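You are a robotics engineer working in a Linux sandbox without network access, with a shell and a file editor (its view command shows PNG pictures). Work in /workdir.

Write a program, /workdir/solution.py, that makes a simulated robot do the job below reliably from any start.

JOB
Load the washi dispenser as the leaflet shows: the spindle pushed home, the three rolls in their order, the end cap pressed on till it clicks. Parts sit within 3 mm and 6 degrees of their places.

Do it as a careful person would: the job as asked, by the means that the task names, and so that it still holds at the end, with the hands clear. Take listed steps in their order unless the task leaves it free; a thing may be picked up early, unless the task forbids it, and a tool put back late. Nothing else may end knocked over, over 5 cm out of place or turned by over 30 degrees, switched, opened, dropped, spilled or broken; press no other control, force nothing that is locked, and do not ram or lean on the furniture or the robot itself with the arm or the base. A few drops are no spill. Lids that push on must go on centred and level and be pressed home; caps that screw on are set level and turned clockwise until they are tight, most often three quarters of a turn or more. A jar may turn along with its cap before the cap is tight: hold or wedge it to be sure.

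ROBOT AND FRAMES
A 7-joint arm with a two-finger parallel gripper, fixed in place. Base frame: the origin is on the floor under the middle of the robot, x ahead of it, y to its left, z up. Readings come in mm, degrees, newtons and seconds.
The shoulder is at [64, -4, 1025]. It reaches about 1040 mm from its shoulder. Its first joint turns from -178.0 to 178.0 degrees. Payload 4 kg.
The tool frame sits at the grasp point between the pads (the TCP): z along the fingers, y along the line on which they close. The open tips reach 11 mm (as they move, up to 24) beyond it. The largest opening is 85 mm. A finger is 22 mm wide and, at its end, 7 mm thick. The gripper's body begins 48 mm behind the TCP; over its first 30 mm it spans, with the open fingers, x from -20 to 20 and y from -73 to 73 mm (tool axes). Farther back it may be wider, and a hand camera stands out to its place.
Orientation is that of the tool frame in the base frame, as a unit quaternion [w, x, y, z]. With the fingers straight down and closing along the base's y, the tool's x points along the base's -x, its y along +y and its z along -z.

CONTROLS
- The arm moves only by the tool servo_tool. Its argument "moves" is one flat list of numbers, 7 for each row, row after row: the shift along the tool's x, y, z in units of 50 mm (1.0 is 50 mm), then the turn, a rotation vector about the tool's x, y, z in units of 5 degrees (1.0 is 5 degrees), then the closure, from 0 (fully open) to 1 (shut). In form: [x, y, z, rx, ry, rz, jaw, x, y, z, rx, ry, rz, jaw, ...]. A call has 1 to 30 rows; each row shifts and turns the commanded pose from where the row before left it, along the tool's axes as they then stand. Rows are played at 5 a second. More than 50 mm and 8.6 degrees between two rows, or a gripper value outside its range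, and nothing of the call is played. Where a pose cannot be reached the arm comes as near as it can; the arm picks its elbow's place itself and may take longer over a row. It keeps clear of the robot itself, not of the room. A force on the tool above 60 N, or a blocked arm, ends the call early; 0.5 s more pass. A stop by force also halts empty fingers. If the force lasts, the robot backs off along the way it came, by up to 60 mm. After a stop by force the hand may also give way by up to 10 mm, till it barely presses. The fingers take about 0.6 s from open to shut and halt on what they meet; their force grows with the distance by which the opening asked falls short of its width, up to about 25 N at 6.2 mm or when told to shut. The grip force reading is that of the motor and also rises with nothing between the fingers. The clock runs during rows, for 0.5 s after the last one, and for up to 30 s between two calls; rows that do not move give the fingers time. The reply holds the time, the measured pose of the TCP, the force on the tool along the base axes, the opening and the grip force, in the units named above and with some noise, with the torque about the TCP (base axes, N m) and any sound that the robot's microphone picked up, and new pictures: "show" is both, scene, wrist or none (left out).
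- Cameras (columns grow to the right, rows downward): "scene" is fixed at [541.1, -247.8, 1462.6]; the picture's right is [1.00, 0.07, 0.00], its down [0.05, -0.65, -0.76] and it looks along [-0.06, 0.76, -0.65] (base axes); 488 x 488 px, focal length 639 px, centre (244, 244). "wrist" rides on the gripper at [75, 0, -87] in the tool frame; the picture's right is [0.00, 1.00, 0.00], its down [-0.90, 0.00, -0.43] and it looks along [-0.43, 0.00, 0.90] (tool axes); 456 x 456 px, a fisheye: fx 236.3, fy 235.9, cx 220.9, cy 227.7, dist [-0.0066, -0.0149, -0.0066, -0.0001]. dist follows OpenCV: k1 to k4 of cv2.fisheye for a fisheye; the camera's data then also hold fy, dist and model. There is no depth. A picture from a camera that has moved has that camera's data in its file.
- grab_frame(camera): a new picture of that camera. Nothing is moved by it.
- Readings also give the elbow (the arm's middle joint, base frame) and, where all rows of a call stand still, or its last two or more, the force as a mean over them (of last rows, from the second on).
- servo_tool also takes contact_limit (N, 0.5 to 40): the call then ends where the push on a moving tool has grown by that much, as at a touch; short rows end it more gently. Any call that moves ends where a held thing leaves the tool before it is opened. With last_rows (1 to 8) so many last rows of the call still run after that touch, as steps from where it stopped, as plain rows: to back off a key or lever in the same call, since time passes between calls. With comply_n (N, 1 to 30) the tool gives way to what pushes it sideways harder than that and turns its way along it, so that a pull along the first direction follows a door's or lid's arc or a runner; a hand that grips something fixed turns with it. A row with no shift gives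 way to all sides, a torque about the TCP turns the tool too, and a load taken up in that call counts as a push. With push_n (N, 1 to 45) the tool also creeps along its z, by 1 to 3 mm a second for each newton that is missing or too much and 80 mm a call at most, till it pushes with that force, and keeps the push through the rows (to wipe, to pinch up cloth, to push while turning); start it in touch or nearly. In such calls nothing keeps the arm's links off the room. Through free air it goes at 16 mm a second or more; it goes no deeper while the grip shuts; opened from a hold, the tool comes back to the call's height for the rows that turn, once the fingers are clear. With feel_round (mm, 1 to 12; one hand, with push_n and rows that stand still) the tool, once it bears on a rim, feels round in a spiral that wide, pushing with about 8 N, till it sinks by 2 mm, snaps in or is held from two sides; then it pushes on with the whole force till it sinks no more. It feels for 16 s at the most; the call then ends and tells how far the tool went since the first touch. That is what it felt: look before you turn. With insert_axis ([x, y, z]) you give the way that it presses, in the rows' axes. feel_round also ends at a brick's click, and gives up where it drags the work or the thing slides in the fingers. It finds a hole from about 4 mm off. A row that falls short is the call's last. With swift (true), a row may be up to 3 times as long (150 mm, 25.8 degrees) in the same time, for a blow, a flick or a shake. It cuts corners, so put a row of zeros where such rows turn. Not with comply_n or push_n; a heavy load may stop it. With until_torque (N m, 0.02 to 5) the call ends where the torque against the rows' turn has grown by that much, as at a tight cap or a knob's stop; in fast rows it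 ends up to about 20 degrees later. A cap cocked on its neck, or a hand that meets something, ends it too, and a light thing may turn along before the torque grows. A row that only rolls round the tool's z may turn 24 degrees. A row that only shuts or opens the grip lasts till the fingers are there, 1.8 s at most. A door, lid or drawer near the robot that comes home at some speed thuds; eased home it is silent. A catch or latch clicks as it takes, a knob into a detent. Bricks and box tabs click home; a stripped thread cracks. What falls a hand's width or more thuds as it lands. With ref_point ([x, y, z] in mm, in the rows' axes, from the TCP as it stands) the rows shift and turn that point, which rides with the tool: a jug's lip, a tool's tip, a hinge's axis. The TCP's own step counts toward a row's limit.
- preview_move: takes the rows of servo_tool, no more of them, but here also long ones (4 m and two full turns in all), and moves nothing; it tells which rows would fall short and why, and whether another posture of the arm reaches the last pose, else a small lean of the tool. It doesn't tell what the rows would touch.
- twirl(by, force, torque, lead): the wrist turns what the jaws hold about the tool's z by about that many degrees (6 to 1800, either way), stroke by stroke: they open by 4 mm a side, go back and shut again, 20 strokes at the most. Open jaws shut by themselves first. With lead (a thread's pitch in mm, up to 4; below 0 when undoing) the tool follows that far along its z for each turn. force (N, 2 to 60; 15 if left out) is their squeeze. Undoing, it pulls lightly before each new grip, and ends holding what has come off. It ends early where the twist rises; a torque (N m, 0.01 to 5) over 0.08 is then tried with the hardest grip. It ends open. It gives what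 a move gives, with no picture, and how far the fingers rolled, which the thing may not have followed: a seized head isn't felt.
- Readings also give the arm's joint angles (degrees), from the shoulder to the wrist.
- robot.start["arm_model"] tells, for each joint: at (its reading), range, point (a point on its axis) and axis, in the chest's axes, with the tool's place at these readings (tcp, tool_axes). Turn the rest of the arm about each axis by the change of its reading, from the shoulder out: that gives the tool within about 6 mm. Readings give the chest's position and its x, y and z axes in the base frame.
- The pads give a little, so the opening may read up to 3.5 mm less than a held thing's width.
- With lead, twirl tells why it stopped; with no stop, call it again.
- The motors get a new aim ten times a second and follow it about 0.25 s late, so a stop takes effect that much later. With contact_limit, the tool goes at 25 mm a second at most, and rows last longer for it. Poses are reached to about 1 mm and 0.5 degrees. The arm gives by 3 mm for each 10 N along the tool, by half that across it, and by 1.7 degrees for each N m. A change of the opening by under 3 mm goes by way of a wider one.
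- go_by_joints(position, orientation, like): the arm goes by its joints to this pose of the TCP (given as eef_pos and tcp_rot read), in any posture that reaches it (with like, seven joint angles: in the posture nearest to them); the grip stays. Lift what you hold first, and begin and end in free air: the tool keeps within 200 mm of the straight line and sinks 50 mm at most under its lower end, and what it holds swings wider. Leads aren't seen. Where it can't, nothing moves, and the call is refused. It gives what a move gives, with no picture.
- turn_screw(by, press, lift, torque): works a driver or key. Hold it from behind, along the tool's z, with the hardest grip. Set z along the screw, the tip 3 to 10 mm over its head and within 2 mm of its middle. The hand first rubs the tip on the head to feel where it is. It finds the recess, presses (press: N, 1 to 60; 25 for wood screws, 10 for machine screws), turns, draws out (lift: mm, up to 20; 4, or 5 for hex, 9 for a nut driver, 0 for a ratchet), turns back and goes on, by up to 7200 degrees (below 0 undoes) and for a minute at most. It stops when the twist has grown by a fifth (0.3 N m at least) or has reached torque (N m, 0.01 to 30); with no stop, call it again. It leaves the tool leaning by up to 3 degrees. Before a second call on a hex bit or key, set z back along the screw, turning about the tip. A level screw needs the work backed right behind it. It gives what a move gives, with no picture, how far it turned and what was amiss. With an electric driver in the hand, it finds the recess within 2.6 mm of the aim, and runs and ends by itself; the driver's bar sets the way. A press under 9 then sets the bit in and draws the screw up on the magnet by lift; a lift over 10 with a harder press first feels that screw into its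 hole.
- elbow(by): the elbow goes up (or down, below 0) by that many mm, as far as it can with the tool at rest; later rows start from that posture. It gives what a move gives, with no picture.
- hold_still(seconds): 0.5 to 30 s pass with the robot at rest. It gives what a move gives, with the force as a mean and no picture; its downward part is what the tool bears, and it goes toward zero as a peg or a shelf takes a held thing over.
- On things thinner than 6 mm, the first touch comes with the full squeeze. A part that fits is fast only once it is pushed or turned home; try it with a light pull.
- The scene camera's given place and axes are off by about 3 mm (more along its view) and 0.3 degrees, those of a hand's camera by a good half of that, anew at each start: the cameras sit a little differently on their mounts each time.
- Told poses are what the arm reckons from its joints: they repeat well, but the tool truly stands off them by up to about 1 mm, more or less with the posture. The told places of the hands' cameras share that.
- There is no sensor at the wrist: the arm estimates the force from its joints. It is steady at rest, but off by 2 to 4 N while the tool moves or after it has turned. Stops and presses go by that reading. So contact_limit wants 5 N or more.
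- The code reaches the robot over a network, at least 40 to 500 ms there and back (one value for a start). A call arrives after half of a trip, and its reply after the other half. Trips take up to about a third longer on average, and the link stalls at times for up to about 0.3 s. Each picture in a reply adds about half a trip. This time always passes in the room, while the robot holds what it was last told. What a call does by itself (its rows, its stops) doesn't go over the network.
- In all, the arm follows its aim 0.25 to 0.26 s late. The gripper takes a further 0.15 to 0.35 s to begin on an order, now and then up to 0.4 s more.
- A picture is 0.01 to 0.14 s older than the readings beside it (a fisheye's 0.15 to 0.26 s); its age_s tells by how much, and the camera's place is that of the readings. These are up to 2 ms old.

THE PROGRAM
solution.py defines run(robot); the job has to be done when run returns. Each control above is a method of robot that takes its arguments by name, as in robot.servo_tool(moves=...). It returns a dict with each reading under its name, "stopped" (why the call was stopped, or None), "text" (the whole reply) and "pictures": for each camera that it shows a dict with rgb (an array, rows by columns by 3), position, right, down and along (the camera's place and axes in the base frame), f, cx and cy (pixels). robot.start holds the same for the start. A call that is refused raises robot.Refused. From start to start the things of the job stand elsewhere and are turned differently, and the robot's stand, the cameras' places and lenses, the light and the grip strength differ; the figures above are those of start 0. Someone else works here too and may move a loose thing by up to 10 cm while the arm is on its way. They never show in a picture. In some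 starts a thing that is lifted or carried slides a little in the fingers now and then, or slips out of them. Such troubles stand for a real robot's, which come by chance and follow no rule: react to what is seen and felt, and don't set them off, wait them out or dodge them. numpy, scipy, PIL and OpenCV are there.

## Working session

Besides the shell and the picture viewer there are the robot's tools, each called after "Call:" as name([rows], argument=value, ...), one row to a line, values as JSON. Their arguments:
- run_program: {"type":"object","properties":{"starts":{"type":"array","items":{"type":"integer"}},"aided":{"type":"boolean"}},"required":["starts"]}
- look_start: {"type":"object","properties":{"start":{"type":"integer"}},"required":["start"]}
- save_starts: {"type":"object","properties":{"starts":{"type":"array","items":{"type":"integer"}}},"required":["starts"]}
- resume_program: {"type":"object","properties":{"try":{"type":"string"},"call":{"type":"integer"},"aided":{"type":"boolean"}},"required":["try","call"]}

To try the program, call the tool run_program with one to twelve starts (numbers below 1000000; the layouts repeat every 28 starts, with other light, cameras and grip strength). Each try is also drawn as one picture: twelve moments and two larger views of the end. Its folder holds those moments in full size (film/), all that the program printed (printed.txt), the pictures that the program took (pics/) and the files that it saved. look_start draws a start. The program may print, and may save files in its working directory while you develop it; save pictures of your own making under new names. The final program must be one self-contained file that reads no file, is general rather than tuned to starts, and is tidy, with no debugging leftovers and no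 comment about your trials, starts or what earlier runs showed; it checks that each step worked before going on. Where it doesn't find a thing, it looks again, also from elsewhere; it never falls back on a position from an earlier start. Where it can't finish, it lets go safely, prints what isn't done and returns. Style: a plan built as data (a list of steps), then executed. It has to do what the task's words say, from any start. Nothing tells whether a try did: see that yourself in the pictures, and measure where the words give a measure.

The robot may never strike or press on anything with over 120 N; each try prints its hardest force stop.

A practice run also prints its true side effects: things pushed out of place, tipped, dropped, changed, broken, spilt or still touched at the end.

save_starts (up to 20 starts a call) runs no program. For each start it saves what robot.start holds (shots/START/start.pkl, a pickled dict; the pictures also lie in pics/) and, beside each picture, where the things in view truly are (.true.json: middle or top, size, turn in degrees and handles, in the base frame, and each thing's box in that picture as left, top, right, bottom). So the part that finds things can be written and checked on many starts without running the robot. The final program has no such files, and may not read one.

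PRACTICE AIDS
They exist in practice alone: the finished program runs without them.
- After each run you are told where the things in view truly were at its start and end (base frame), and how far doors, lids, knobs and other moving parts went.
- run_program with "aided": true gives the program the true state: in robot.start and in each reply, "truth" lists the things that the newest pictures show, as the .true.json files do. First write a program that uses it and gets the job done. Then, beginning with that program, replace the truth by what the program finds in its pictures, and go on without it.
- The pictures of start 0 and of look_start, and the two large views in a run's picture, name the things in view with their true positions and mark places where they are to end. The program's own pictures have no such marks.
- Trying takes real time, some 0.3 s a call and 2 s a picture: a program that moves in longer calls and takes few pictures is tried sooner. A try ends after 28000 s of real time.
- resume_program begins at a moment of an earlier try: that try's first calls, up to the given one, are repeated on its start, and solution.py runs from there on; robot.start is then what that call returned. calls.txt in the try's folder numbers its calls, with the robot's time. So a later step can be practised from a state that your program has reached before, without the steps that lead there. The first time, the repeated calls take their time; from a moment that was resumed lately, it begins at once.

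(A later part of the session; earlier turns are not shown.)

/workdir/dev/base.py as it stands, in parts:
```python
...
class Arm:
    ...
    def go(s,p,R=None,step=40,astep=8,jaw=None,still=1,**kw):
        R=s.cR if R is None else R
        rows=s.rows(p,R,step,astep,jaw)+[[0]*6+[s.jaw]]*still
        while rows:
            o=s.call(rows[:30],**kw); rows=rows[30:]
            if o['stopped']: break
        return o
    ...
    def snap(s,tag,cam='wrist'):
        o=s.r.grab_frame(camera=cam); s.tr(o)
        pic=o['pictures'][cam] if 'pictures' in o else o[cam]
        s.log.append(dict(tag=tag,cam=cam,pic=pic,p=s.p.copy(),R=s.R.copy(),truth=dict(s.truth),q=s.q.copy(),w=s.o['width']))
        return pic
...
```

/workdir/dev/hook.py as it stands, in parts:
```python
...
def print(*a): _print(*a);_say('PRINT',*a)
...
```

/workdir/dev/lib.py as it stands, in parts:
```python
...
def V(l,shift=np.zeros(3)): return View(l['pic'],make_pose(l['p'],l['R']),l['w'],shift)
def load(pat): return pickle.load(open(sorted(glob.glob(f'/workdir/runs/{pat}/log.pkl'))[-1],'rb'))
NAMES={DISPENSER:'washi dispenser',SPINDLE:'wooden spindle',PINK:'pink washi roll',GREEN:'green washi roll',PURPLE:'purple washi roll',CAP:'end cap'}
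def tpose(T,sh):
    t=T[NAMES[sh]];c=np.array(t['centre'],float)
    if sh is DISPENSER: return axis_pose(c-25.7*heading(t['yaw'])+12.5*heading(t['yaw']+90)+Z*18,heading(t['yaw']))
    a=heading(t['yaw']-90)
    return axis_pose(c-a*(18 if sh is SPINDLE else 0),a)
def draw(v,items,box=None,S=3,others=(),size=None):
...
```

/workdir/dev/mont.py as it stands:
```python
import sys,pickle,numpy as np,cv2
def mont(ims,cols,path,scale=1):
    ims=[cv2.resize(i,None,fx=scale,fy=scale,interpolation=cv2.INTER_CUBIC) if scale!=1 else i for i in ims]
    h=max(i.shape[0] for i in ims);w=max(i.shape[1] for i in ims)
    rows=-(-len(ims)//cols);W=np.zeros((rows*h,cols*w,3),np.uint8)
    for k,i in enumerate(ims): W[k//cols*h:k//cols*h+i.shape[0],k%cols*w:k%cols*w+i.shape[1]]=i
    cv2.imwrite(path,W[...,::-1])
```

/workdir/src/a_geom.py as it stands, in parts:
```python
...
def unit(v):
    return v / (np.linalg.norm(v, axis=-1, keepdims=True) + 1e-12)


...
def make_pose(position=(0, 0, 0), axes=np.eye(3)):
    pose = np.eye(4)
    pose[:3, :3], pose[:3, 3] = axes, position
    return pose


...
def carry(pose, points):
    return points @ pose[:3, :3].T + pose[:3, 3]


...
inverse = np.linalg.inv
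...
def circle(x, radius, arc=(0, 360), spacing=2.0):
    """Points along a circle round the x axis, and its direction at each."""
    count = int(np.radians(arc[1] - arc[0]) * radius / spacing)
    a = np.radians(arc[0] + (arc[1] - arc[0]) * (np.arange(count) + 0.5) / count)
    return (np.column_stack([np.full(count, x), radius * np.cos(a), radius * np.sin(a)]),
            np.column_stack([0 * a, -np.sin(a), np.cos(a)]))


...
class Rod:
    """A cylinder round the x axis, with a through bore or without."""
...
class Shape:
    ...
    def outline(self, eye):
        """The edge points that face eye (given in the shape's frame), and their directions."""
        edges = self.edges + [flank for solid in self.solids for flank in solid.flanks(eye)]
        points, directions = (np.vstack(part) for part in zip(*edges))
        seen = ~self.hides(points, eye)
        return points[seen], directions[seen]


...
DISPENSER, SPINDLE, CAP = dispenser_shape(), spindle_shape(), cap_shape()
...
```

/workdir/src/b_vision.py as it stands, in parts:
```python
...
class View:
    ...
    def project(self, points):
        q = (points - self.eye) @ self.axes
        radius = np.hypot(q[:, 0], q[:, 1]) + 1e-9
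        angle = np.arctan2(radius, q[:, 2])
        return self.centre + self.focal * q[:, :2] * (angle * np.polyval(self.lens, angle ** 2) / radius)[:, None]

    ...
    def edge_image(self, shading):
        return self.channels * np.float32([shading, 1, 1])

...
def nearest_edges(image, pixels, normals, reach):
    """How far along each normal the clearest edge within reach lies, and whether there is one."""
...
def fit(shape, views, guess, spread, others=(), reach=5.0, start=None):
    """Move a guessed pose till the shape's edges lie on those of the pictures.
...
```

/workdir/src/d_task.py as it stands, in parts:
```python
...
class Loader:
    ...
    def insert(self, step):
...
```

Call:
run_program(starts=[13,0,19,26], aided=true)

```text
start 13: the program ran to its end; ended at 758 s after 411 calls; force stops 0; side effects: none; picture: runs/010_start13/film.png
truly, at the start (base frame, mm): washi dispenser middle [398.0, 432.0, 780.0], turned -97.0 degrees; wooden spindle middle [685.0, 122.0, 760.0], turned 22.0 degrees; pink washi roll middle [580.0, 307.0, 767.0], turned -113.0 degrees; green washi roll middle [547.0, 167.0, 767.0], turned 36.0 degrees; purple washi roll middle [514.0, 212.0, 767.0], turned 36.0 degrees; end cap middle [630.0, 284.0, 767.0], turned 67.0 degrees; roll rest middle [531.0, 190.0, 745.0], turned -54.0 degrees; roll rest middle [605.0, 295.0, 745.0], turned -23.0 degrees; spindle rest middle [688.0, 117.0, 745.0], turned -68.0 degrees; leaflet middle [600.0, 489.0, 883.0], turned -45.0 degrees
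truly, at the end (base frame, mm): washi dispenser middle [398.0, 431.0, 780.0], turned -98.0 degrees; wooden spindle middle [684.0, 122.0, 760.0], turned 22.0 degrees; pink washi roll middle [580.0, 307.0, 767.0], turned -113.0 degrees; green washi roll middle [547.0, 167.0, 767.0], turned 36.0 degrees; purple washi roll middle [514.0, 212.0, 767.0], turned 36.0 degrees; end cap middle [630.0, 284.0, 767.0], turned 67.0 degrees; spindle rest middle [687.0, 116.0, 745.0], turned -68.0 degrees; roll rest middle [531.0, 190.0, 745.0], turned -54.0 degrees; roll rest middle [605.0, 295.0, 745.0], turned -23.0 degrees; leaflet middle [600.0, 489.0, 883.0], turned -45.0 degrees
spindle: it would not go in
spindle: it would not go in
spindle: it would not go in
spindle: it would not go in
spindle: it would not go in
Not loaded: spindle, pink roll, green roll, purple roll, end cap

start 0: the program ran to its end; ended at 330 s after 156 calls; force stops 0; side effects: none; picture: runs/010_start0/film.png
truly, at the start (base frame, mm): washi dispenser middle [455.0, 570.0, 780.0], turned 76.0 degrees; wooden spindle middle [719.0, 250.0, 760.0], turned 37.0 degrees; pink washi roll middle [614.0, 457.0, 767.0], turned -137.0 degrees; green washi roll middle [585.0, 356.0, 767.0], turned 38.0 degrees; purple washi roll middle [551.0, 399.0, 767.0], turned 38.0 degrees; end cap middle [650.0, 416.0, 767.0], turned 43.0 degrees; roll rest middle [569.0, 378.0, 745.0], turned -52.0 degrees; roll rest middle [632.0, 436.0, 745.0], turned -47.0 degrees; purple bead middle [292.0, 637.0, 757.0], turned -45.0 degrees; knurled end knob middle [332.0, 677.0, 758.0], turned -135.0 degrees; leaflet middle [639.0, 639.0, 883.0], turned -45.0 degrees; gold spacer middle [259.0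, 670.0, 754.0], turned -45.0 degrees
truly, at the end (base frame, mm): washi dispenser middle [452.0, 566.0, 780.0], turned 79.0 degrees; pink washi roll middle [437.0, 552.0, 796.0], turned -23.0 degrees; green washi roll middle [440.0, 567.0, 796.0], turned -17.0 degrees; purple washi roll middle [443.0, 582.0, 795.0], turned -24.0 degrees; end cap middle [446.0, 598.0, 796.0], turned -19.0 degrees; purple bead middle [292.0, 637.0, 757.0], turned -45.0 degrees; knurled end knob middle [332.0, 677.0, 758.0], turned -135.0 degrees; gold spacer middle [259.0, 670.0, 754.0], turned -45.0 degrees; green bead middle [299.0, 709.0, 757.0], turned -45.0 degrees; bead board middle [279.0, 689.0, 748.0], turned -45.0 degrees; heart bead middle [227.0, 702.0, 760.0], turned -45.0 degrees; gold spacer middle [266.0, 742.0, 754.0], turned -45.0 degrees; leaflet middle [639.0, 639.0, 883.0], turned -45.0 degrees; roll rest middle [569.0, 379.0, 745.0], turned -52.0 degrees; roll rest middle [633.0, 437.0, 745.0], turned -47.0 degrees; marble pen holder middle [184.0, 806.0, 762.0], turned -45.0 degrees
The dispenser is loaded.

start 19: the program ran to its end; ended at 408 s after 244 calls; force stops 0; side effects: none; picture: runs/010_start19/film.png
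truly, at the start (base frame, mm): washi dispenser middle [466.0, 418.0, 780.0], turned -58.0 degrees; wooden spindle middle [756.0, 269.0, 760.0], turned 65.0 degrees; pink washi roll middle [610.0, 380.0, 767.0], turned -141.0 degrees; green washi roll middle [590.0, 230.0, 767.0], turned 25.0 degrees; purple washi roll middle [567.0, 280.0, 767.0], turned 25.0 degrees; end cap middle [643.0, 336.0, 767.0], turned 38.0 degrees; purple bead middle [292.0, 566.0, 757.0], turned -45.0 degrees; gold spacer middle [259.0, 599.0, 754.0], turned -45.0 degrees; heart bead middle [227.0, 631.0, 760.0], turned -45.0 degrees; knurled end knob middle [332.0, 606.0, 758.0], turned -135.0 degrees; bead board middle [279.0, 619.0, 748.0], turned -45.0 degrees; green bead middle [299.0, 639.0, 757.0], turned -45.0 degrees; gold spacer middle [266.0, 671.0, 754.0], turned -45.0 degrees; marble pen holder middle [184.0, 735.0, 762.0], turned -45.0 degrees
truly, at the end (base frame, mm): washi dispenser middle [466.0, 419.0, 780.0], turned -57.0 degrees; pink washi roll middle [467.0, 441.0, 797.0], turned -155.0 degrees; green washi roll middle [475.0, 428.0, 796.0], turned 40.0 degrees; purple washi roll middle [484.0, 415.0, 796.0], turned 46.0 degrees; end cap middle [493.0, 400.0, 796.0], turned 100.0 degrees; roll rest middle [580.0, 256.0, 745.0], turned -65.0 degrees; roll rest middle [625.0, 357.0, 745.0], turned -51.0 degrees; leaflet middle [628.0, 556.0, 883.0], turned -49.0 degrees; purple bead middle [292.0, 566.0, 757.0], turned -45.0 degrees; knurled end knob middle [332.0, 606.0, 758.0], turned -135.0 degrees; gold spacer middle [259.0, 599.0, 754.0], turned -45.0 degrees; bead board middle [279.0, 619.0, 748.0], turned -45.0 degrees; green bead middle [299.0, 639.0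, 757.0], turned -45.0 degrees; spindle rest middle [761.0, 266.0, 745.0], turned -25.0 degrees; heart bead middle [227.0, 631.0, 760.0], turned -45.0 degrees
spindle: it would not go in
The dispenser is loaded.

start 26: the program ran to its end; ended at 301 s after 157 calls; force stops 0; side effects: none; picture: runs/010_start26/film.png
truly, at the start (base frame, mm): washi dispenser middle [493.0, 419.0, 780.0], turned -131.0 degrees; wooden spindle middle [706.0, 88.0, 760.0], turned 9.0 degrees; pink washi roll middle [633.0, 340.0, 767.0], turned -159.0 degrees; green washi roll middle [620.0, 154.0, 767.0], turned 53.0 degrees; purple washi roll middle [576.0, 187.0, 767.0], turned 53.0 degrees; end cap middle [651.0, 288.0, 767.0], turned 20.0 degrees; purple bead middle [292.0, 496.0, 757.0], turned -45.0 degrees; leaflet middle [647.0, 494.0, 883.0], turned -45.0 degrees; knurled end knob middle [332.0, 535.0, 758.0], turned -135.0 degrees; gold spacer middle [259.0, 528.0, 754.0], turned -45.0 degrees; roll rest middle [642.0, 314.0, 745.0], turned -69.0 degrees; green bead middle [299.0, 568.0, 757.0], turned -45.0 degrees; bead board middle [279.0, 548.0, 748.0], turned -45.0 degrees; roll rest middle [599.0, 172.0, 745.0], turned -37.0 degrees; heart bead middle [227.0, 561.0, 760.0], turned -45.0 degrees; gold spacer middle [266.0, 600.0, 754.0], turned -45.0 degrees
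truly, at the end (base frame, mm): washi dispenser middle [494.0, 419.0, 780.0], turned -131.0 degrees; pink washi roll middle [515.0, 424.0, 796.0], turned 135.0 degrees; green washi roll middle [505.0, 412.0, 796.0], turned 82.0 degrees; purple washi roll middle [495.0, 401.0, 795.0], turned 67.0 degrees; end cap middle [483.0, 388.0, 796.0], turned 90.0 degrees; knurled end knob middle [332.0, 535.0, 758.0], turned -135.0 degrees; purple bead middle [292.0, 496.0, 757.0], turned -45.0 degrees; green bead middle [299.0, 568.0, 757.0], turned -45.0 degrees; leaflet middle [647.0, 494.0, 883.0], turned -45.0 degrees; gold spacer middle [259.0, 528.0, 754.0], turned -45.0 degrees; bead board middle [279.0, 548.0, 748.0], turned -45.0 degrees; heart bead middle [227.0, 561.0, 760.0], turned -45.0 degrees; gold spacer middle [266.0, 600.0, 754.0], turned -45.0 degrees; roll rest middle [641.0, 313.0, 745.0], turned -70.0 degrees; roll rest middle [597.0, 169.0, 745.0], turned -37.0 degrees; marble pen holder middle [184.0, 665.0, 762.0], turned -45.0 degrees
The dispenser is loaded.
```

```bash
cd /workdir; for d in runs/010_*; do echo $d; grep -E "PICK|PUSH|LOADED|PRINT|cpu|snap" $d/dev.txt | cut -c1-170; done
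```

```text
runs/010_start0
 42.3 PICKED spindle sense +1 tilt 0 w 23.5 q [ 27.  71.  31.  31. -29.  82. -64.]
 71.7 PUSHED spindle True [0.8 0.  0.1] true [ 0.4  0.1 -0. ] q [62. 63. 11. 45. -4. 70. 20.]
 82.1 LOADED spindle [ 1.4  0.4 -1. ]
100.3 PICKED pink roll sense +1 tilt 4 w 37.2 q [38. 68. -6. 35.  5. 73. 92.]
137.2 PUSHED pink roll True [ 8.9 -0.1 -0.1] true [10.2  0.1 -1. ] q [70. 62. 16. 52.  4. 64. 12.]
147.7 LOADED pink roll [10.2  0.1 -1. ]
165.3 PICKED green roll sense +1 tilt 6 w 37.2 q [29. 58. -6. 58. -1. 65. 96.]
197.7 PUSHED green roll True [23.9 -0.7 -0.4] true [24.7 -0.4 -2. ] q [62. 64. 10. 44. -4. 69. 20.]
208.0 LOADED green roll [23.8 -0.6 -2. ]
225.0 PICKED purple roll sense +1 tilt 6 w 37.5 q [34. 57. -5. 59. -2. 64. 92.]
253.6 PUSHED purple roll True [39.4  0.5  0.2] true [40.   0.3 -2. ] q [58. 66.  8. 40. -8. 71. 22.]
264.3 LOADED purple roll [40.   0.3 -2. ]
282.6 PICKED end cap sense +1 tilt 7 w 37.2 q [ 46.  70.  35.  36. -29.  75. -74.]
316.7    stop: None snap [ 0.2  6.4 -1.2]
316.7 PUSHED end cap True [50.6  1.   2.2] true [56.2 -1.5  0. ] q [ 58.  61.   5.  49. -10.  60.  25.]
327.7 LOADED end cap [56.  -0.5 -2. ]
327.7 PRINT The dispenser is loaded.
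329.9 cpu 23 [array([ 1.3, -0.5, -1. ]), array([ 9.1, -0.4, -2. ]), array([24.4, -0.5, -2. ]), array([39.7, -0.6, -3. ]), array([56. , -0.5, -2. ])]
runs/010_start13
 37.6 PICKED spindle sense -1 tilt 1 w 23.4 q [  4.  59. -14.  57.  12.  66.  96.]
 62.6 PUSHED spindle False [ 2.7  0.1 -0.6] true [ 1.2 -0.2 -0. ] q [46. 46. -8. 82.  7. 52. 27.]
 89.3 PUSHED spindle False [5.9 0.  0.2] true [ 6.2 -0.6  1. ] q [44. 46. -9. 83.  8. 51. 26.]
111.7 PUSHED spindle False [18.6 -0.2 -0.3] true [18.1  0.1  0. ] q [ 42.  44. -11.  87.   8.  48.  27.]
136.9 PUSHED spindle False [ 2.5  0.2 -0.5] true [ 0.9 -0.3 -0. ] q [ 44.  46. -11.  83.   9.  50.  25.]
163.3 PUSHED spindle False [ 2.9 -0.4 -0.6] true [ 0.9 -0.3  1. ] q [ 44.  46. -12.  83.  10.  51.  23.]
165.7 PRINT spindle: it would not go in
187.0 PICKED spindle sense -1 tilt 1 w 23.4 q [  2.  60. -20.  57.  17.  66.  93.]
214.6 PUSHED spindle False [ 5.6 -0.1 -0.2] true [ 0.9 -0.3 -0. ] q [ 44.  47. -12.  82.  11.  52.  24.]
236.8 PUSHED spindle False [18.5 -0.  -0.3] true [18.1  0.1  1. ] q [ 42.  45. -13.  85.  12.  51.  23.]
257.4 PUSHED spindle False [20.1  0.1 -1.1] true [19.   0.2 -1. ] q [ 41.  45. -14.  86.  12.  50.  24.]
282.6 PUSHED spindle False [ 3.   0.3 -1. ] true [0.8 0.7 0. ] q [ 42.  47. -14.  82.  13.  52.  22.]
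309.4 PUSHED spindle False [ 2.7 -0.4 -0.8] true [ 0.9 -0.3 -0. ] q [ 42.  47. -14.  82.  13.  52.  21.]
311.9 PRINT spindle: it would not go in
333.1 PICKED spindle sense -1 tilt 1 w 23.4 q [  0.  60. -22.  57.  20.  67.  91.]
361.2 PUSHED spindle False [ 2.6  0.3 -0.7] true [ 0.9 -0.3 -0. ] q [ 42.  47. -15.  82.  14.  52.  21.]
383.5 PUSHED spindle False [18.6 -0.   0.5] true [18.1  0.1  1. ] q [ 40.  46. -16.  85.  14.  51.  22.]
404.2 PUSHED spindle False [19.6 -0.  -0.8] true [19.   0.2  0. ] q [ 40.  45. -16.  87.  14.  49.  21.]
425.3 PUSHED spindle False [19.4  0.3 -0.8] true [18.1  0.1  0. ] q [ 39.  45. -17.  86.  14.  50.  22.]
449.7 PUSHED spindle False [ 8.7 -0.1 -0.1] true [ 7.  -0.5  1. ] q [ 41.  46. -16.  84.  15.  51.  20.]
451.7 PRINT spindle: it would not go in
472.8 PICKED spindle sense -1 tilt 1 w 23.4 q [  0.  60. -24.  57.  21.  66.  90.]
499.5 PUSHED spindle False [ 2.3 -0.1 -0.5] true [ 0.9 -0.3 -0. ] q [ 42.  48. -16.  80.  15.  54.  20.]
526.6 PUSHED spindle False [ 2.6 -0.1 -0.7] true [ 0.9 -0.3  1. ] q [ 42.  48. -16.  81.  15.  54.  20.]
548.9 PUSHED spindle False [19.2 -0.1 -0.3] true [18.1  0.1  0. ] q [ 40.  46. -17.  84.  16.  53.  20.]
569.8 PUSHED spindle False [19.2  0.5 -0.4] true [18.1  0.1  0. ] q [ 40.  46. -17.  84.  16.  52.  20.]
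590.8 PUSHED spindle False [19.3 -0.4 -0.3] true [18.2 -0.9 -0. ] q [ 40.  46. -17.  84.  16.  52.  20.]
592.0 PRINT spindle: it would not go in
613.4 PICKED spindle sense -1 tilt 1 w 23.1 q [ -0.  60. -24.  57.  22.  67.  90.]
640.0 PUSHED spindle False [ 2.9 -0.2 -0.5] true [ 0.9 -0.3 -0. ] q [ 41.  48. -17.  82.  16.  53.  20.]
667.2 PUSHED spindle False [ 2.4 -0.1 -0.4] true [ 0.9 -0.3  1. ] q [ 41.  48. -17.  82.  16.  53.  20.]
689.3 PUSHED spindle False [18.9  0.2 -0.3] true [18.1  0.1  0. ] q [ 39.  46. -18.  85.  16.  50.  20.]
714.7 PUSHED spindle False [ 2.9  0.2 -1. ] true [0.8 0.7 0. ] q [ 40.  48. -18.  82.  16.  52.  20.]
741.5 PUSHED spindle False [ 3.  -0.2 -0.8] true [ 0.9 -0.3 -0. ] q [ 40.  48. -18.  82.  16.  53.  20.]
743.9 PRINT spindle: it would not go in
756.5 PRINT Not loaded: spindle, pink roll, green roll, purple roll, end cap
757.8 cpu 55 [array([273.9, 313.7, -38. ]), array([123.2, 185. , -31. ]), array([266.4, 171.8, -31. ]), array([226.4, 132.9, -31. ]), array([139. , 237.7, -31. ])]
runs/010_start19
 47.0 PICKED spindle sense -1 tilt 20 w 23.6 q [ 14.  65.   2.  44. -21.  60. 150.]
 72.4 PUSHED spindle False [ 2.5  0.3 -0.8] true [1.8 0.6 0. ] q [ 54.  51.  18.  71. -16.  60.  87.]
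 95.1 PUSHED spindle False [11.4  0.  -0.6] true [10.7 -0.2  1. ] q [ 53.  51.  18.  71. -15.  60.  87.]
115.8 PUSHED spindle False [19.6  0.7 -1.1] true [18.4  0.9  0. ] q [ 51.  50.  16.  73. -15.  59.  90.]
134.4 PUSHED spindle False [18.7  0.4 -0.8] true [17.9  0.   1. ] q [ 51.  51.  16.  72. -15.  60.  88.]
156.7 PUSHED spindle False [ 2.2 -0.2 -1.5] true [ 1.2 -0.2 -0. ] q [ 52.  51.  15.  72. -14.  59.  86.]
158.9 PRINT spindle: it would not go in
178.5 PICKED spindle sense -1 tilt 20 w 23.6 q [ 13.  65.  -2.  45. -16.  58. 148.]
204.1 PUSHED spindle True [ 1.6  0.4 -1. ] true [0.6 0.5 0. ] q [ 50.  50.  13.  72. -16.  59.  90.]
212.8 LOADED spindle [ 0.6  0.5 -1. ]
226.5 PICKED pink roll sense -1 tilt 4 w 37.2 q [ 39.  58.  13.  55. -13.  63. 102.]
254.9 PUSHED pink roll True [ 9.2 -0.4 -1.5] true [ 8.6 -0.2 -1. ] q [ 53.  52.  14.  70. -14.  59.  85.]
263.4 LOADED pink roll [ 8.6 -0.2 -1. ]
276.6 PICKED green roll sense -1 tilt 1 w 37.6 q [ 31.  50.  17.  76. -16.  57. 104.]
304.0 PUSHED green roll True [24.1 -0.   1.7] true [23.9 -0.6  1. ] q [ 52.  52.  15.  71. -15.  59.  88.]
312.2 LOADED green roll [23.9 -0.6 -2. ]
326.1 PICKED purple roll sense -1 tilt 1 w 37.6 q [ 36.  50.  16.  75. -15.  57.  97.]
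349.5 PUSHED purple roll True [39.  -0.  -1.6] true [38.3 -0.4 -2. ] q [ 51.  52.  15.  72. -15.  58.  89.]
358.5 LOADED purple roll [38.3 -0.4 -2. ]
373.0 PICKED end cap sense -1 tilt 1 w 37.6 q [ 34.  63.  14.  45. -14.  73. 105.]
397.4    stop: None snap [ 4.6 -7.5  4.3]
397.4 PUSHED end cap True [57.   1.   0.9] true [56.3 -0.2 -1. ] q [ 50.  51.  15.  73. -14.  58.  89.]
406.2 LOADED end cap [56.3 -0.2 -2. ]
406.2 PRINT The dispenser is loaded.
408.1 cpu 36 [array([ 0.6,  0.5, -1. ]), array([ 7.8,  0.3, -1. ]), array([23.1, -0.1, -2. ]), array([38.9,  0.4, -2. ]), array([56.3, -0.2, -2. ])]
runs/010_start26
 37.2 PICKED spindle sense -1 tilt 1 w 23.7 q [ 12.  60.  17.  53. -17.  69. 101.]
 65.0 PUSHED spindle True [ 1.1  0.2 -0.2] true [0.8 0.  0. ] q [ 57.  53.  29.  72. -27.  60.  24.]
 74.7 LOADED spindle [ 0.8  0.  -1. ]
 91.4 PICKED pink roll sense -1 tilt 21 w 38.1 q [ 33.  48.   8.  83. -19.  30.  98.]
125.3 PUSHED pink roll True [ 8.9 -0.  -0.8] true [11.  -0.1 -2. ] q [ 56.  50.  26.  79. -29.  49.  27.]
134.7 LOADED pink roll [11.  -0.1 -2. ]
151.1 PICKED green roll sense -1 tilt 1 w 37.5 q [ 40.  56.  47.  78. -42.  64. -25.]
179.8 PUSHED green roll True [24.1  0.3 -0.2] true [23.8  0.4 -1. ] q [ 56.  53.  28.  74. -27.  58.  25.]
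189.5 LOADED green roll [23.8  0.4 -2. ]
206.0 PICKED purple roll sense -1 tilt 0 w 37.5 q [ 46.  53.  48.  85. -43.  60. -26.]
235.0 PUSHED purple roll True [39.   0.1  0.2] true [38.6  0.1 -1. ] q [ 57.  52.  28.  77. -27.  56.  26.]
244.5 LOADED purple roll [38.6  0.1 -2. ]
261.2 PICKED end cap sense -1 tilt 1 w 37.5 q [ 30.  60.  14.  52. -14.  68.  93.]
288.7    stop: None snap [-5.4 -7.8  2.7]
288.7 PUSHED end cap True [56.8 -0.1  0.1] true [56.3 -0.5 -1. ] q [ 57.  50.  28.  80. -27.  55.  26.]
298.9 LOADED end cap [56.3 -0.5 -2. ]
298.9 PRINT The dispenser is loaded.
300.7 cpu 25 [array([ 0.8,  0. , -1. ]), array([ 8.1,  0.1, -2. ]), array([23.8,  0.4, -2. ]), array([38.6,  0.1, -3. ]), array([56.3, -0.5, -2. ])]
```

View /workdir/runs/010_start26/film.png

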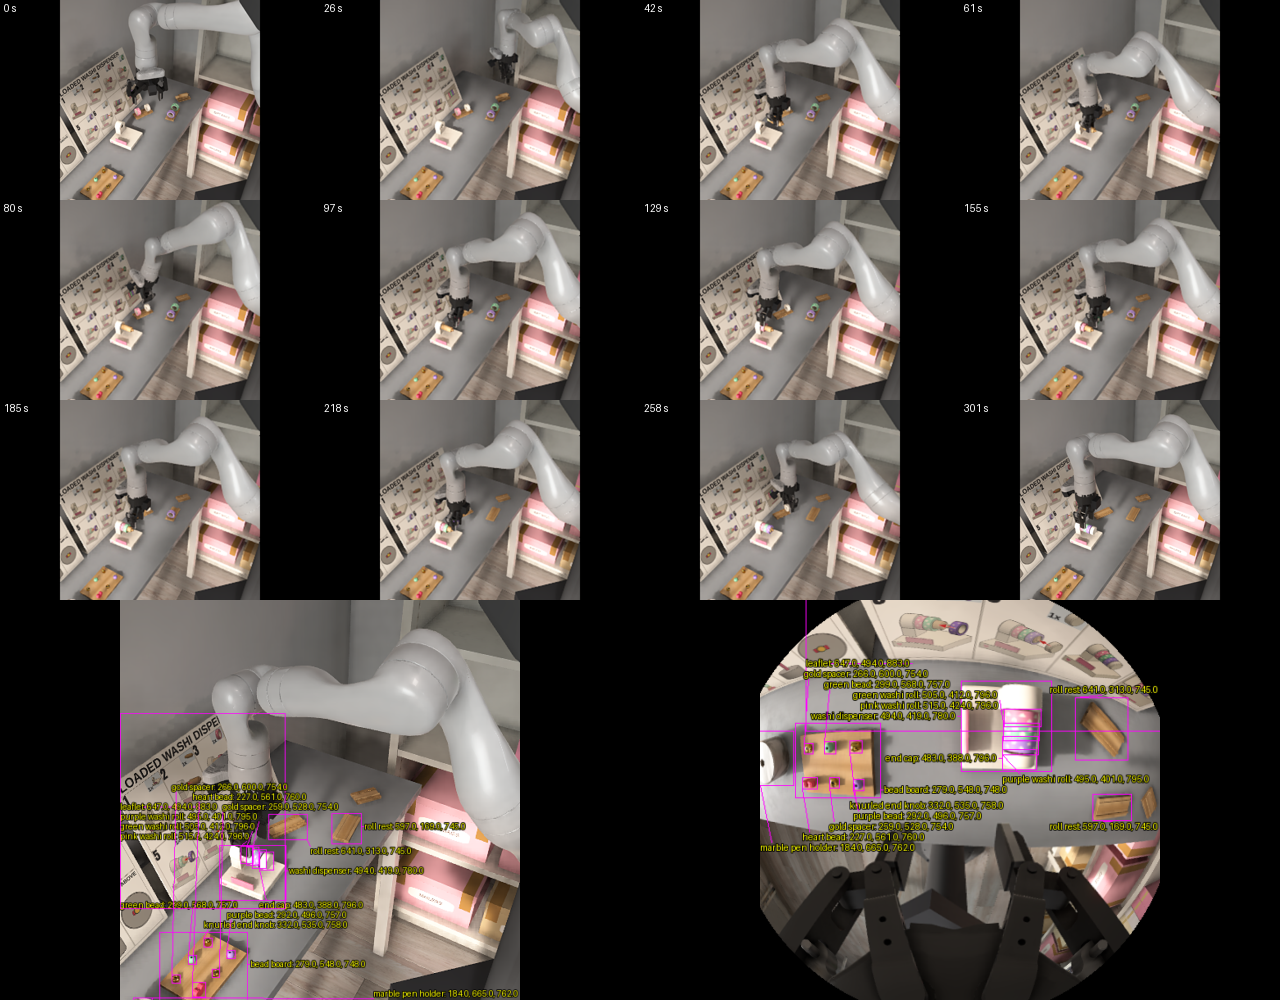

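```bash
cd /workdir; ls runs/010_start26/film; cat > dev/t8.py <<'E'
from lib import *
SH={s.name:s for s in NAMES}
for f in sorted(glob.glob(f'/workdir/runs/{sys.argv[1]}/log.pkl')):
    L=pickle.load(open(f,'rb'));R={}
    for a,b in zip(L,L[1:]):
        if not a['held'] or b['held']!=a['held'] or 'dispenser' not in b['poses']: continue
        T=tpose(a['truth'],DISPENSER);sh=SH[a['held']];tool=make_pose(a['p'],a['R']);h=tool@b['in_hand']
        c=h[:3,3]+h[:3,0]*18*(sh is SPINDLE);e=(c-a['truth'][NAMES[sh]]['centre'])@T[:3,:3]
        d=carry(inverse(T),b['poses']['dispenser'][:3,3])
        if a['tag'] in('insert',): R.setdefault((sh.name,int(np.sign(a['in_hand'][0,0]))),[]).append([*e,*d,*(e-d)])
    print(f[14:-8],L[-1]['shift'])
    for k,r in R.items(): print('  ',str(k).ljust(20),len(r),'held',np.mean(r,0)[:3],'disp',np.mean(r,0)[3:6],'diff',np.mean(r,0)[6:])
E
python dev/t8.py '010*'
```

```text
00_0s.png
01_26s.png
02_42s.png
03_61s.png
04_80s.png
05_97s.png
06_129s.png
07_155s.png
08_185s.png
09_218s.png
10_258s.png
11_301s.png
010_start0 [ 0.59  2.33 -0.55]
   ('spindle', 1)       1 held [-1.54 -0.16 -1.5 ] disp [-1.65 -0.01 -1.56] diff [ 0.12 -0.15  0.06]
   ('pink roll', 1)     1 held [-0.81 -0.46 -0.66] disp [-1.78 -0.38 -1.58] diff [ 0.97 -0.08  0.92]
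   ('green roll', 1)    1 held [-1.35 -0.64 -0.85] disp [-1.75 -0.12 -1.47] diff [ 0.4  -0.52  0.62]
   ('purple roll', 1)   1 held [-1.15 -0.46 -0.76] disp [-1.74  0.   -1.33] diff [ 0.59 -0.47  0.57]
010_start13 [ 2.3   0.69 -3.15]
   ('spindle', -1)      24 held [ 0.97  0.37 -0.82] disp [-0.01  0.34 -0.19] diff [ 0.98  0.04 -0.63]
010_start19 [-0.85  1.32 -1.61]
   ('spindle', -1)      6 held [ 0.8   0.11 -1.38] disp [ 0.08  0.25 -0.41] diff [ 0.72 -0.14 -0.98]
   ('pink roll', -1)    1 held [-0.22  0.81 -0.18] disp [-0.28  0.19 -0.79] diff [0.06 0.63 0.61]
   ('green roll', -1)   1 held [-0.02 -0.24  0.12] disp [-0.36  0.19 -0.56] diff [ 0.33 -0.42  0.69]
   ('purple roll', -1)  1 held [ 0.21 -0.1  -0.07] disp [-0.17  0.24 -0.46] diff [ 0.39 -0.35  0.39]
010_start26 [0.76 0.45 1.1 ]
   ('spindle', -1)      1 held [ 0.99  0.51 -0.38] disp [0.21 1.41 0.7 ] diff [ 0.77 -0.9  -1.08]
   ('pink roll', -1)    1 held [ 0.45  0.99 -0.15] disp [0.33 0.65 0.76] diff [ 0.12  0.33 -0.91]
   ('green roll', -1)   1 held [0.07 0.64 0.52] disp [0.37 0.9  0.87] diff [-0.3  -0.26 -0.35]
   ('purple roll', -1)  1 held [0.35 1.39 0.3 ] disp [-0.03  0.94  1.34] diff [ 0.38  0.45 -1.04]
```

```bash
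cd /workdir; cat > dev/t9.py <<'E'
from lib import *
ims=[]
for run in ['010_start13','010_start19','010_start26','010_start0']:
    L=load(run);k=[i for i,l in enumerate(L) if l['tag']=='insert'][0]
    for i in (k-2,k):
        l=L[i];v=V(l,l['shift']);p=v.tool@L[i+1]['in_hand']
        c=v.project(carry(p,np.array([[18.,0,0]])))[0].astype(int);box=[c[0]-45,c[1]-85,c[0]+45,c[1]+65]
        ims.append(draw(v,[(SPINDLE,p)] if i==k else [],box,S=4.2))
mont(ims,4,'v/a.png')
E
python dev/t9.py
```

```text
(no output)
```

View /workdir/v/a.png

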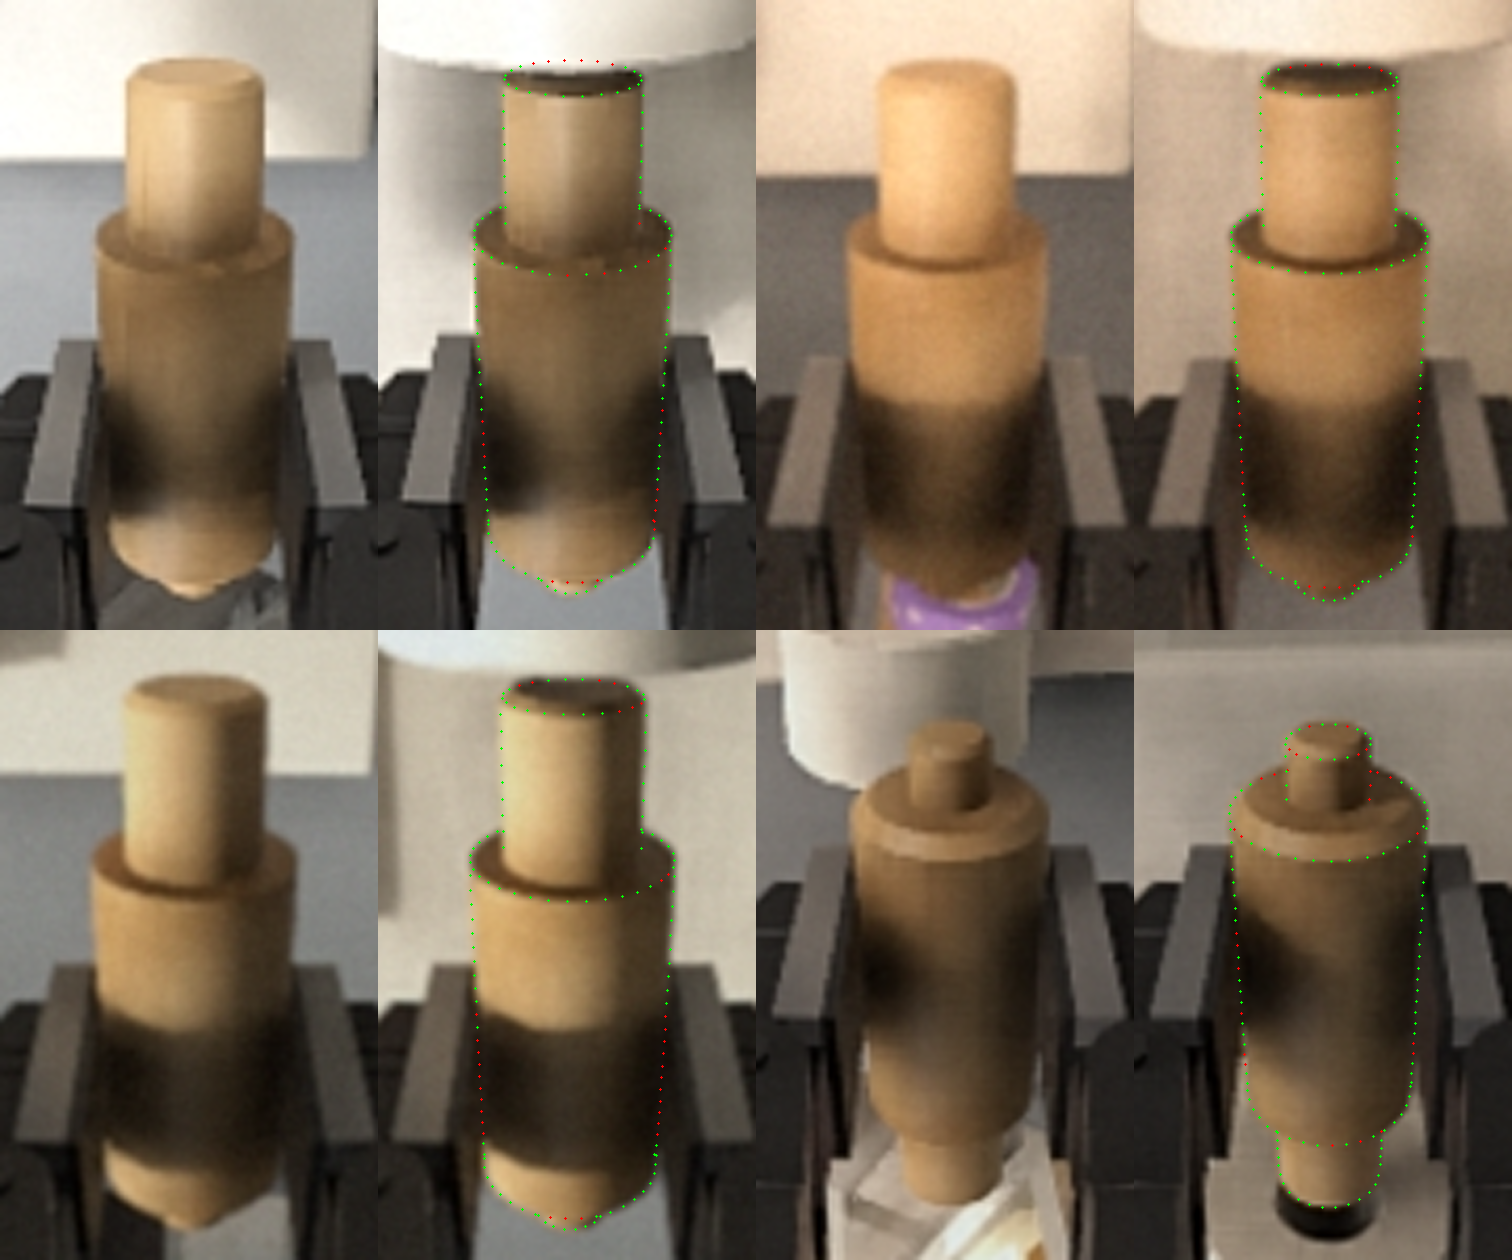

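```bash
cd /workdir; cat > dev/sfit.py <<'E'
from lib import *
def spin(a=19,ra=7,b=46,rb=10,c=55.2,rc=4.2,d=0):
    S=[Rod(-a,.5,8+d),Rod(-20,-18,ra+d),Rod(0,b,12+d),Rod(45,48,rb+d),Rod(47,c,5+d),Rod(54,56,rc+d)]
    return Shape('s',S,[circle(-20,ra+d,spacing=1.5),circle(-a,8+d,spacing=1.5),circle(0,12+d),circle(b,12+d),circle(48,rb+d),circle(c,5+d,spacing=1.5),circle(56,rc+d,spacing=1.5)],shading=.4)
D=[]
for run in ['010_start13','010_start19','010_start26','010_start0','009_start0']:
    L=load(run);K=[i for i,l in enumerate(L[:-1]) if l['held']=='spindle' and l['tag']!='push'][:9]
    for i in K:
        l=L[i];v=V(l,l['shift']);D.append((run,v,v.tool@L[i+1]['in_hand'],np.array(l['truth']['wooden spindle']['centre']),tpose(l['truth'],DISPENSER)))
for nm,sh in [('old',SPINDLE),('new',spin()),('d',spin(d=-.08)),('a',spin(a=19.2,ra=7.2))]:
    R={};res={}
    for run,v,g,c,T in D:
        p,s=fit(sh,[v],g,(3,.5,3,.01,3,.7));R.setdefault(run,[]).append([*((carry(p,18*X)-c)@T[:3,:3]),np.degrees(np.arcsin(p[2,0])),s])
        pts,px,n,_=v.outline(sh,p);off,ok=nearest_edges(v.edge_image(sh.shading),px,n,1.5)
        rad=unit(pts*(0,1,1));ga=((v.project(carry(p,pts+.1*rad))-px)*n).sum(1)*10;gx=((v.project(carry(p,pts+.1*X))-px)*n).sum(1)*10
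        for q,o,k,a,b in zip(pts,off,ok,ga,gx):
            key=(float(round(q[0],1)),float(round(np.hypot(q[1],q[2]),1)))
            if not any(abs(e[0][0,0]-q[0])<1e-6 for e in sh.edges): key=('flank',key[1])
            if k: res.setdefault(key,[]).append((a,b,o))
    print(nm,*[np.mean(r,0) for r in R.values()])
    if nm=='new':
      for k,r in res.items():
        r=np.array(r);w=np.ones(len(r))
        for _ in range(8):
            x=np.linalg.solve((r[:,:2].T*w)@r[:,:2]+np.eye(2),(r[:,:2].T*w)@r[:,2]);w=1/(1+((r[:,2]-r[:,:2]@x)/.4)**2)
        print('   ',k,len(r),'dr,dx',x,'inl',w.mean().round(2))
E
python dev/sfit.py; python - <<'E'
import sys;sys.path.insert(0,'/workdir/dev')
from lib import *
ims=[]
for f in sorted(glob.glob('/workdir/runs/010*/log.pkl')):
    L=pickle.load(open(f,'rb'))[:4];ims+=[L[0]['pic']['rgb'],L[3]['pic']['rgb']]
mont(ims,4,'/workdir/v/a.png',.8)
E
```

```text
old [ 0.88  0.28 -0.55  0.26  0.79] [ 0.42  0.07 -0.87  0.49  0.79] [0.53 0.75 0.05 0.06 0.75] [-1.75 -0.45 -1.42  0.19  0.86] [-1.81 -0.54 -1.34 -0.01  0.84]
new [ 0.66  0.29 -0.35  1.01  0.79] [ 0.35  0.06 -0.78  1.28  0.76] [0.46 0.75 0.08 0.88 0.78] [-1.64 -0.47 -1.43 -0.33  0.87] [-1.58 -0.52 -1.21 -0.4   0.86]
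    (-20.0, 7.0) 531 dr,dx [-0.24 -0.13] inl 0.73
    (-19.0, 8.0) 500 dr,dx [-0.05  0.11] inl 0.71
    (0.0, 12.0) 675 dr,dx [-0.02 -0.01] inl 0.77
    (46.0, 12.0) 514 dr,dx [0.02 0.02] inl 0.67
    (48.0, 10.0) 268 dr,dx [0.18 0.19] inl 0.69
    (55.2, 5.0) 298 dr,dx [ 0.01 -0.14] inl 0.74
    (56.0, 4.2) 229 dr,dx [-0.15  0.11] inl 0.79
    ('flank', 8.0) 436 dr,dx [0.02 0.  ] inl 0.81
    ('flank', 7.0) 29 dr,dx [ 0.66 -0.  ] inl 0.86
    ('flank', 12.0) 1062 dr,dx [-0.12  0.  ] inl 0.57
    (46.0, 10.0) 7 dr,dx [-0.64  0.  ] inl 0.72
    ('flank', 10.0) 9 dr,dx [-0.35 -0.  ] inl 0.81
    ('flank', 5.0) 48 dr,dx [-0.04  0.  ] inl 0.73
    ('flank', 4.2) 11 dr,dx [0.59 0.  ] inl 0.67
d [ 0.52  0.28 -0.01  0.82  0.8 ] [ 0.21  0.08 -0.44  1.09  0.77] [0.31 0.75 0.43 0.68 0.77] [-1.37 -0.43 -1.02 -0.15  0.88] [-1.27 -0.48 -0.75 -0.18  0.87]
a [ 0.8   0.28 -0.5   1.04  0.76] [ 0.47  0.06 -0.94  1.3   0.75] [ 0.57  0.75 -0.05  0.9   0.75] [-1.64 -0.48 -1.49 -0.22  0.87] [-1.57 -0.53 -1.27 -0.28  0.86]
```

View /workdir/v/a.png

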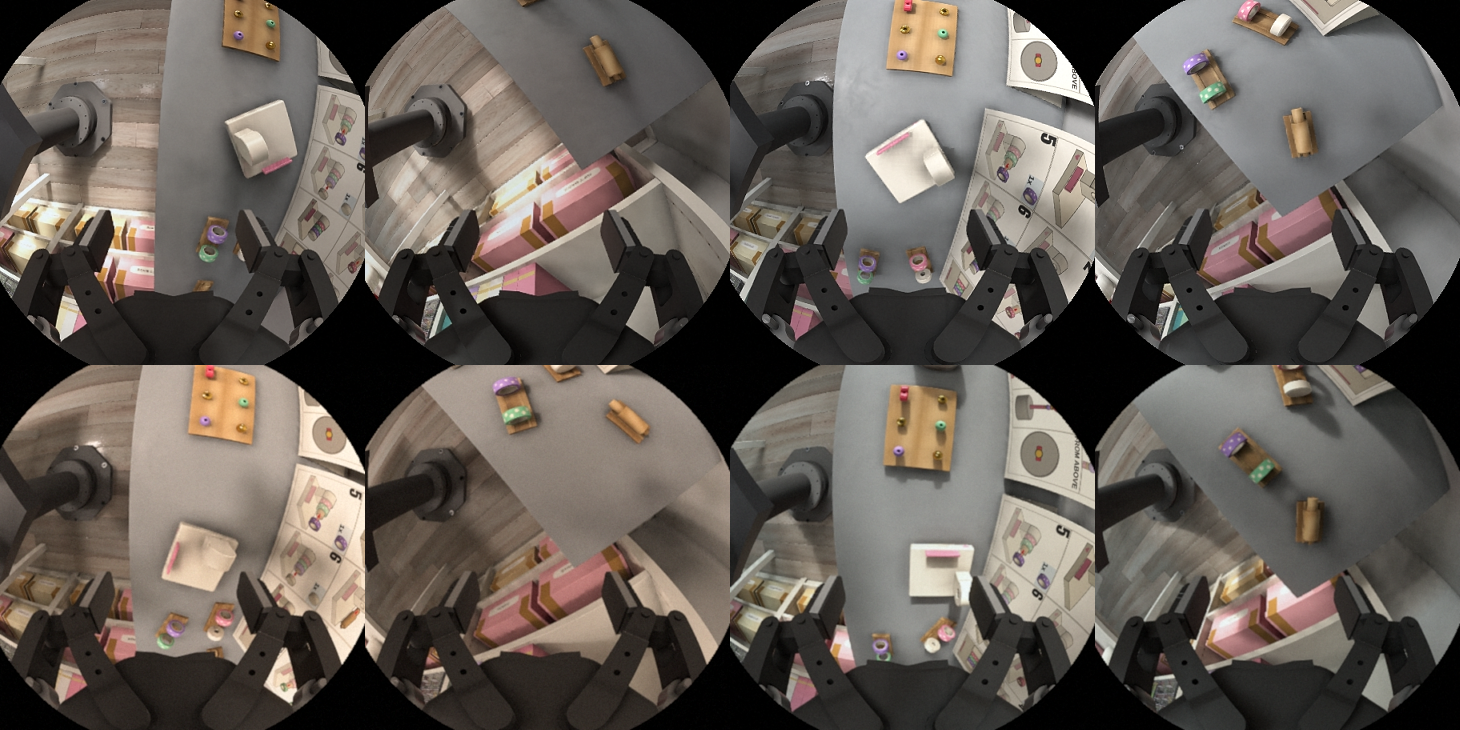

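```bash
cd /workdir; grep -n -B8 -A2 snap runs/010_start0/dev.txt | cut -c1-140; awk '$2>295 && $2<320' runs/010_start0/calls.txt | tr '\n' ';'; cat > dev/e6.py <<'E'
def run(robot):
    A=Arm(robot);A.jaw=1;u=-A.R[:,0]*(1,1,0);u/=np.linalg.norm(u);p0=A.p.copy();d0=np.array(A.truth['washi dispenser']['centre'])
    def rep(t):
        o=A.o;F=np.array(o.get('mean force',o['force']));print(t,'x %.1f z %.1f cmd %.1f F %.1f Fz %.1f'%((p0-A.p)@u,A.p[2]-p0[2],(p0-A.cp)@u,F@u,F[2]),o.get('heard',''),o['stopped'] or '')
    A.go(A.cp,still=2);rep('rest')
    for i in range(9):
        A.go(A.cp-u*1.5-Z*DZ*(i==0),still=2);rep('press')
        if A.o.get('heard'): break
    A.snap('x');print(np.array(A.truth['washi dispenser']['centre'])-d0)
DZ=0
E
cat dev/base.py dev/e6.py > solution.py
```

```text
75-289.7 #38 follow dispenser 1 [436.1 546.5 795.8] yaw 76.3 moved 0.4 sup 0.86 rate 0.61
76-293.5 #39 inhand end cap [-8.1  0.6 13.3] pitch 10.8 sup 0.90 w 37.5
77-293.5 #39 follow dispenser 2 [436.3 546.6 796.1] yaw 76.3 moved 0.4 sup 0.78 rate 0.59
78-293.5   seat [ 2.2  0.  -0. ] [-0.   1.9 -0.4]
79-300.9 #40 inhand end cap [-8.1  0.5 13.4] pitch 10.7 sup 0.93 w 37.5
80-300.9 #40 follow dispenser 3 [436.2 546.4 796.5] yaw 76.4 moved 0.5 sup 0.76 rate 0.54
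81-300.9   seat [2.4 0.1 0.1] [-0.   1.3 -0.2]
82-311.1    stop: stopped in row 5: the force on the tool changed by as much as was aske  [-0.4  0.7  0.9]
83:316.7    stop: None snap [ 0.2  6.4 -1.2]
84-316.7 PUSHED end cap True [50.6  1.   2.2] true [56.2 -1.5  0. ] q [ 58.  61.   5.  49. -10.  60.  25.]
85-323.9 #41 follow dispenser 1 [434.2 541.3 796.2] yaw 79.3 moved 5.5 sup 0.85 rate 0.55
136 296.7 s servo_tool;137 299.6 s servo_tool;138 300.9 s servo_tool;139 303.1 s servo_tool;140 304.4 s servo_tool;141 305.6 s servo_tool;142 306.7 s servo_tool;143 309.0 s servo_tool;144 311.1 s servo_tool;145 312.2 s servo_tool;146 313.3 s servo_tool;147 314.4 s servo_tool;148 315.6 s servo_tool;149 316.7 s servo_tool;150 319.0 s servo_tool;
```

Call:
resume_program(try="010_start0", call=144, aided=true)

```text
start 0: the program ran to its end; ended at 327 s after 11 calls; force stops 0; side effects: wd cap is still touched; picture: runs/011_start0/film.png
truly, at the start (base frame, mm): washi dispenser middle [455.0, 570.0, 780.0], turned 76.0 degrees; wooden spindle middle [719.0, 250.0, 760.0], turned 37.0 degrees; pink washi roll middle [614.0, 457.0, 767.0], turned -137.0 degrees; green washi roll middle [585.0, 356.0, 767.0], turned 38.0 degrees; purple washi roll middle [551.0, 399.0, 767.0], turned 38.0 degrees; end cap middle [650.0, 416.0, 767.0], turned 43.0 degrees; roll rest middle [569.0, 378.0, 745.0], turned -52.0 degrees; roll rest middle [632.0, 436.0, 745.0], turned -47.0 degrees; purple bead middle [292.0, 637.0, 757.0], turned -45.0 degrees; knurled end knob middle [332.0, 677.0, 758.0], turned -135.0 degrees; leaflet middle [639.0, 639.0, 883.0], turned -45.0 degrees; gold spacer middle [259.0, 670.0, 754.0], turned -45.0 degrees
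truly, at the end (base frame, mm): washi dispenser middle [453.0, 568.0, 780.0], turned 78.0 degrees; wooden spindle middle [440.0, 564.0, 797.0], turned -22.0 degrees; pink washi roll middle [438.0, 555.0, 797.0], turned -22.0 degrees; green washi roll middle [441.0, 569.0, 796.0], turned -17.0 degrees; purple washi roll middle [445.0, 585.0, 796.0], turned -22.0 degrees; end cap middle [453.0, 615.0, 796.0], turned -38.0 degrees; knurled end knob middle [332.0, 677.0, 758.0], turned -135.0 degrees; purple bead middle [292.0, 637.0, 757.0], turned -45.0 degrees; leaflet middle [639.0, 639.0, 883.0], turned -45.0 degrees; green bead middle [299.0, 709.0, 757.0], turned -45.0 degrees; bead board middle [279.0, 689.0, 748.0], turned -45.0 degrees; gold spacer middle [259.0, 670.0, 754.0], turned -45.0 degrees; gold spacer middle [266.0, 742.0, 754.0], turned -45.0 degrees; heart bead middle [227.0, 702.0, 760.0], turned -45.0 degrees; roll rest middle [633.0, 437.0, 745.0], turned -47.0 degrees; roll rest middle [569.0, 379.0, 745.0], turned -52.0 degrees
rest x 0.3 z 0.7 cmd 0.0 F -0.2 Fz -0.0  
press x 0.6 z 0.5 cmd 1.5 F 1.9 Fz 0.5  
press x 2.3 z 0.4 cmd 3.0 F 1.8 Fz 1.2  
press x 4.4 z 0.3 cmd 4.5 F 1.4 Fz 0.3  
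press x 5.7 z 0.0 cmd 6.0 F 1.4 Fz -0.1  
press x 6.6 z 0.0 cmd 7.5 F 1.4 Fz 0.7  
press x 8.7 z 0.1 cmd 9.0 F 2.3 Fz 0.9  
press x 9.8 z -0.1 cmd 10.5 F 1.8 Fz 0.3  
press x 11.4 z -0.6 cmd 12.0 F 1.9 Fz 0.5  
press x 13.6 z -0.1 cmd 13.5 F 1.7 Fz 1.0  
[0. 0. 0.]
```

```bash
cd /workdir; sed -i 's/u=-A.R\[:,0\]/u=A.R[:,0]/' dev/e6.py; cat dev/base.py dev/e6.py > solution.py
```

```text
(no output)
```

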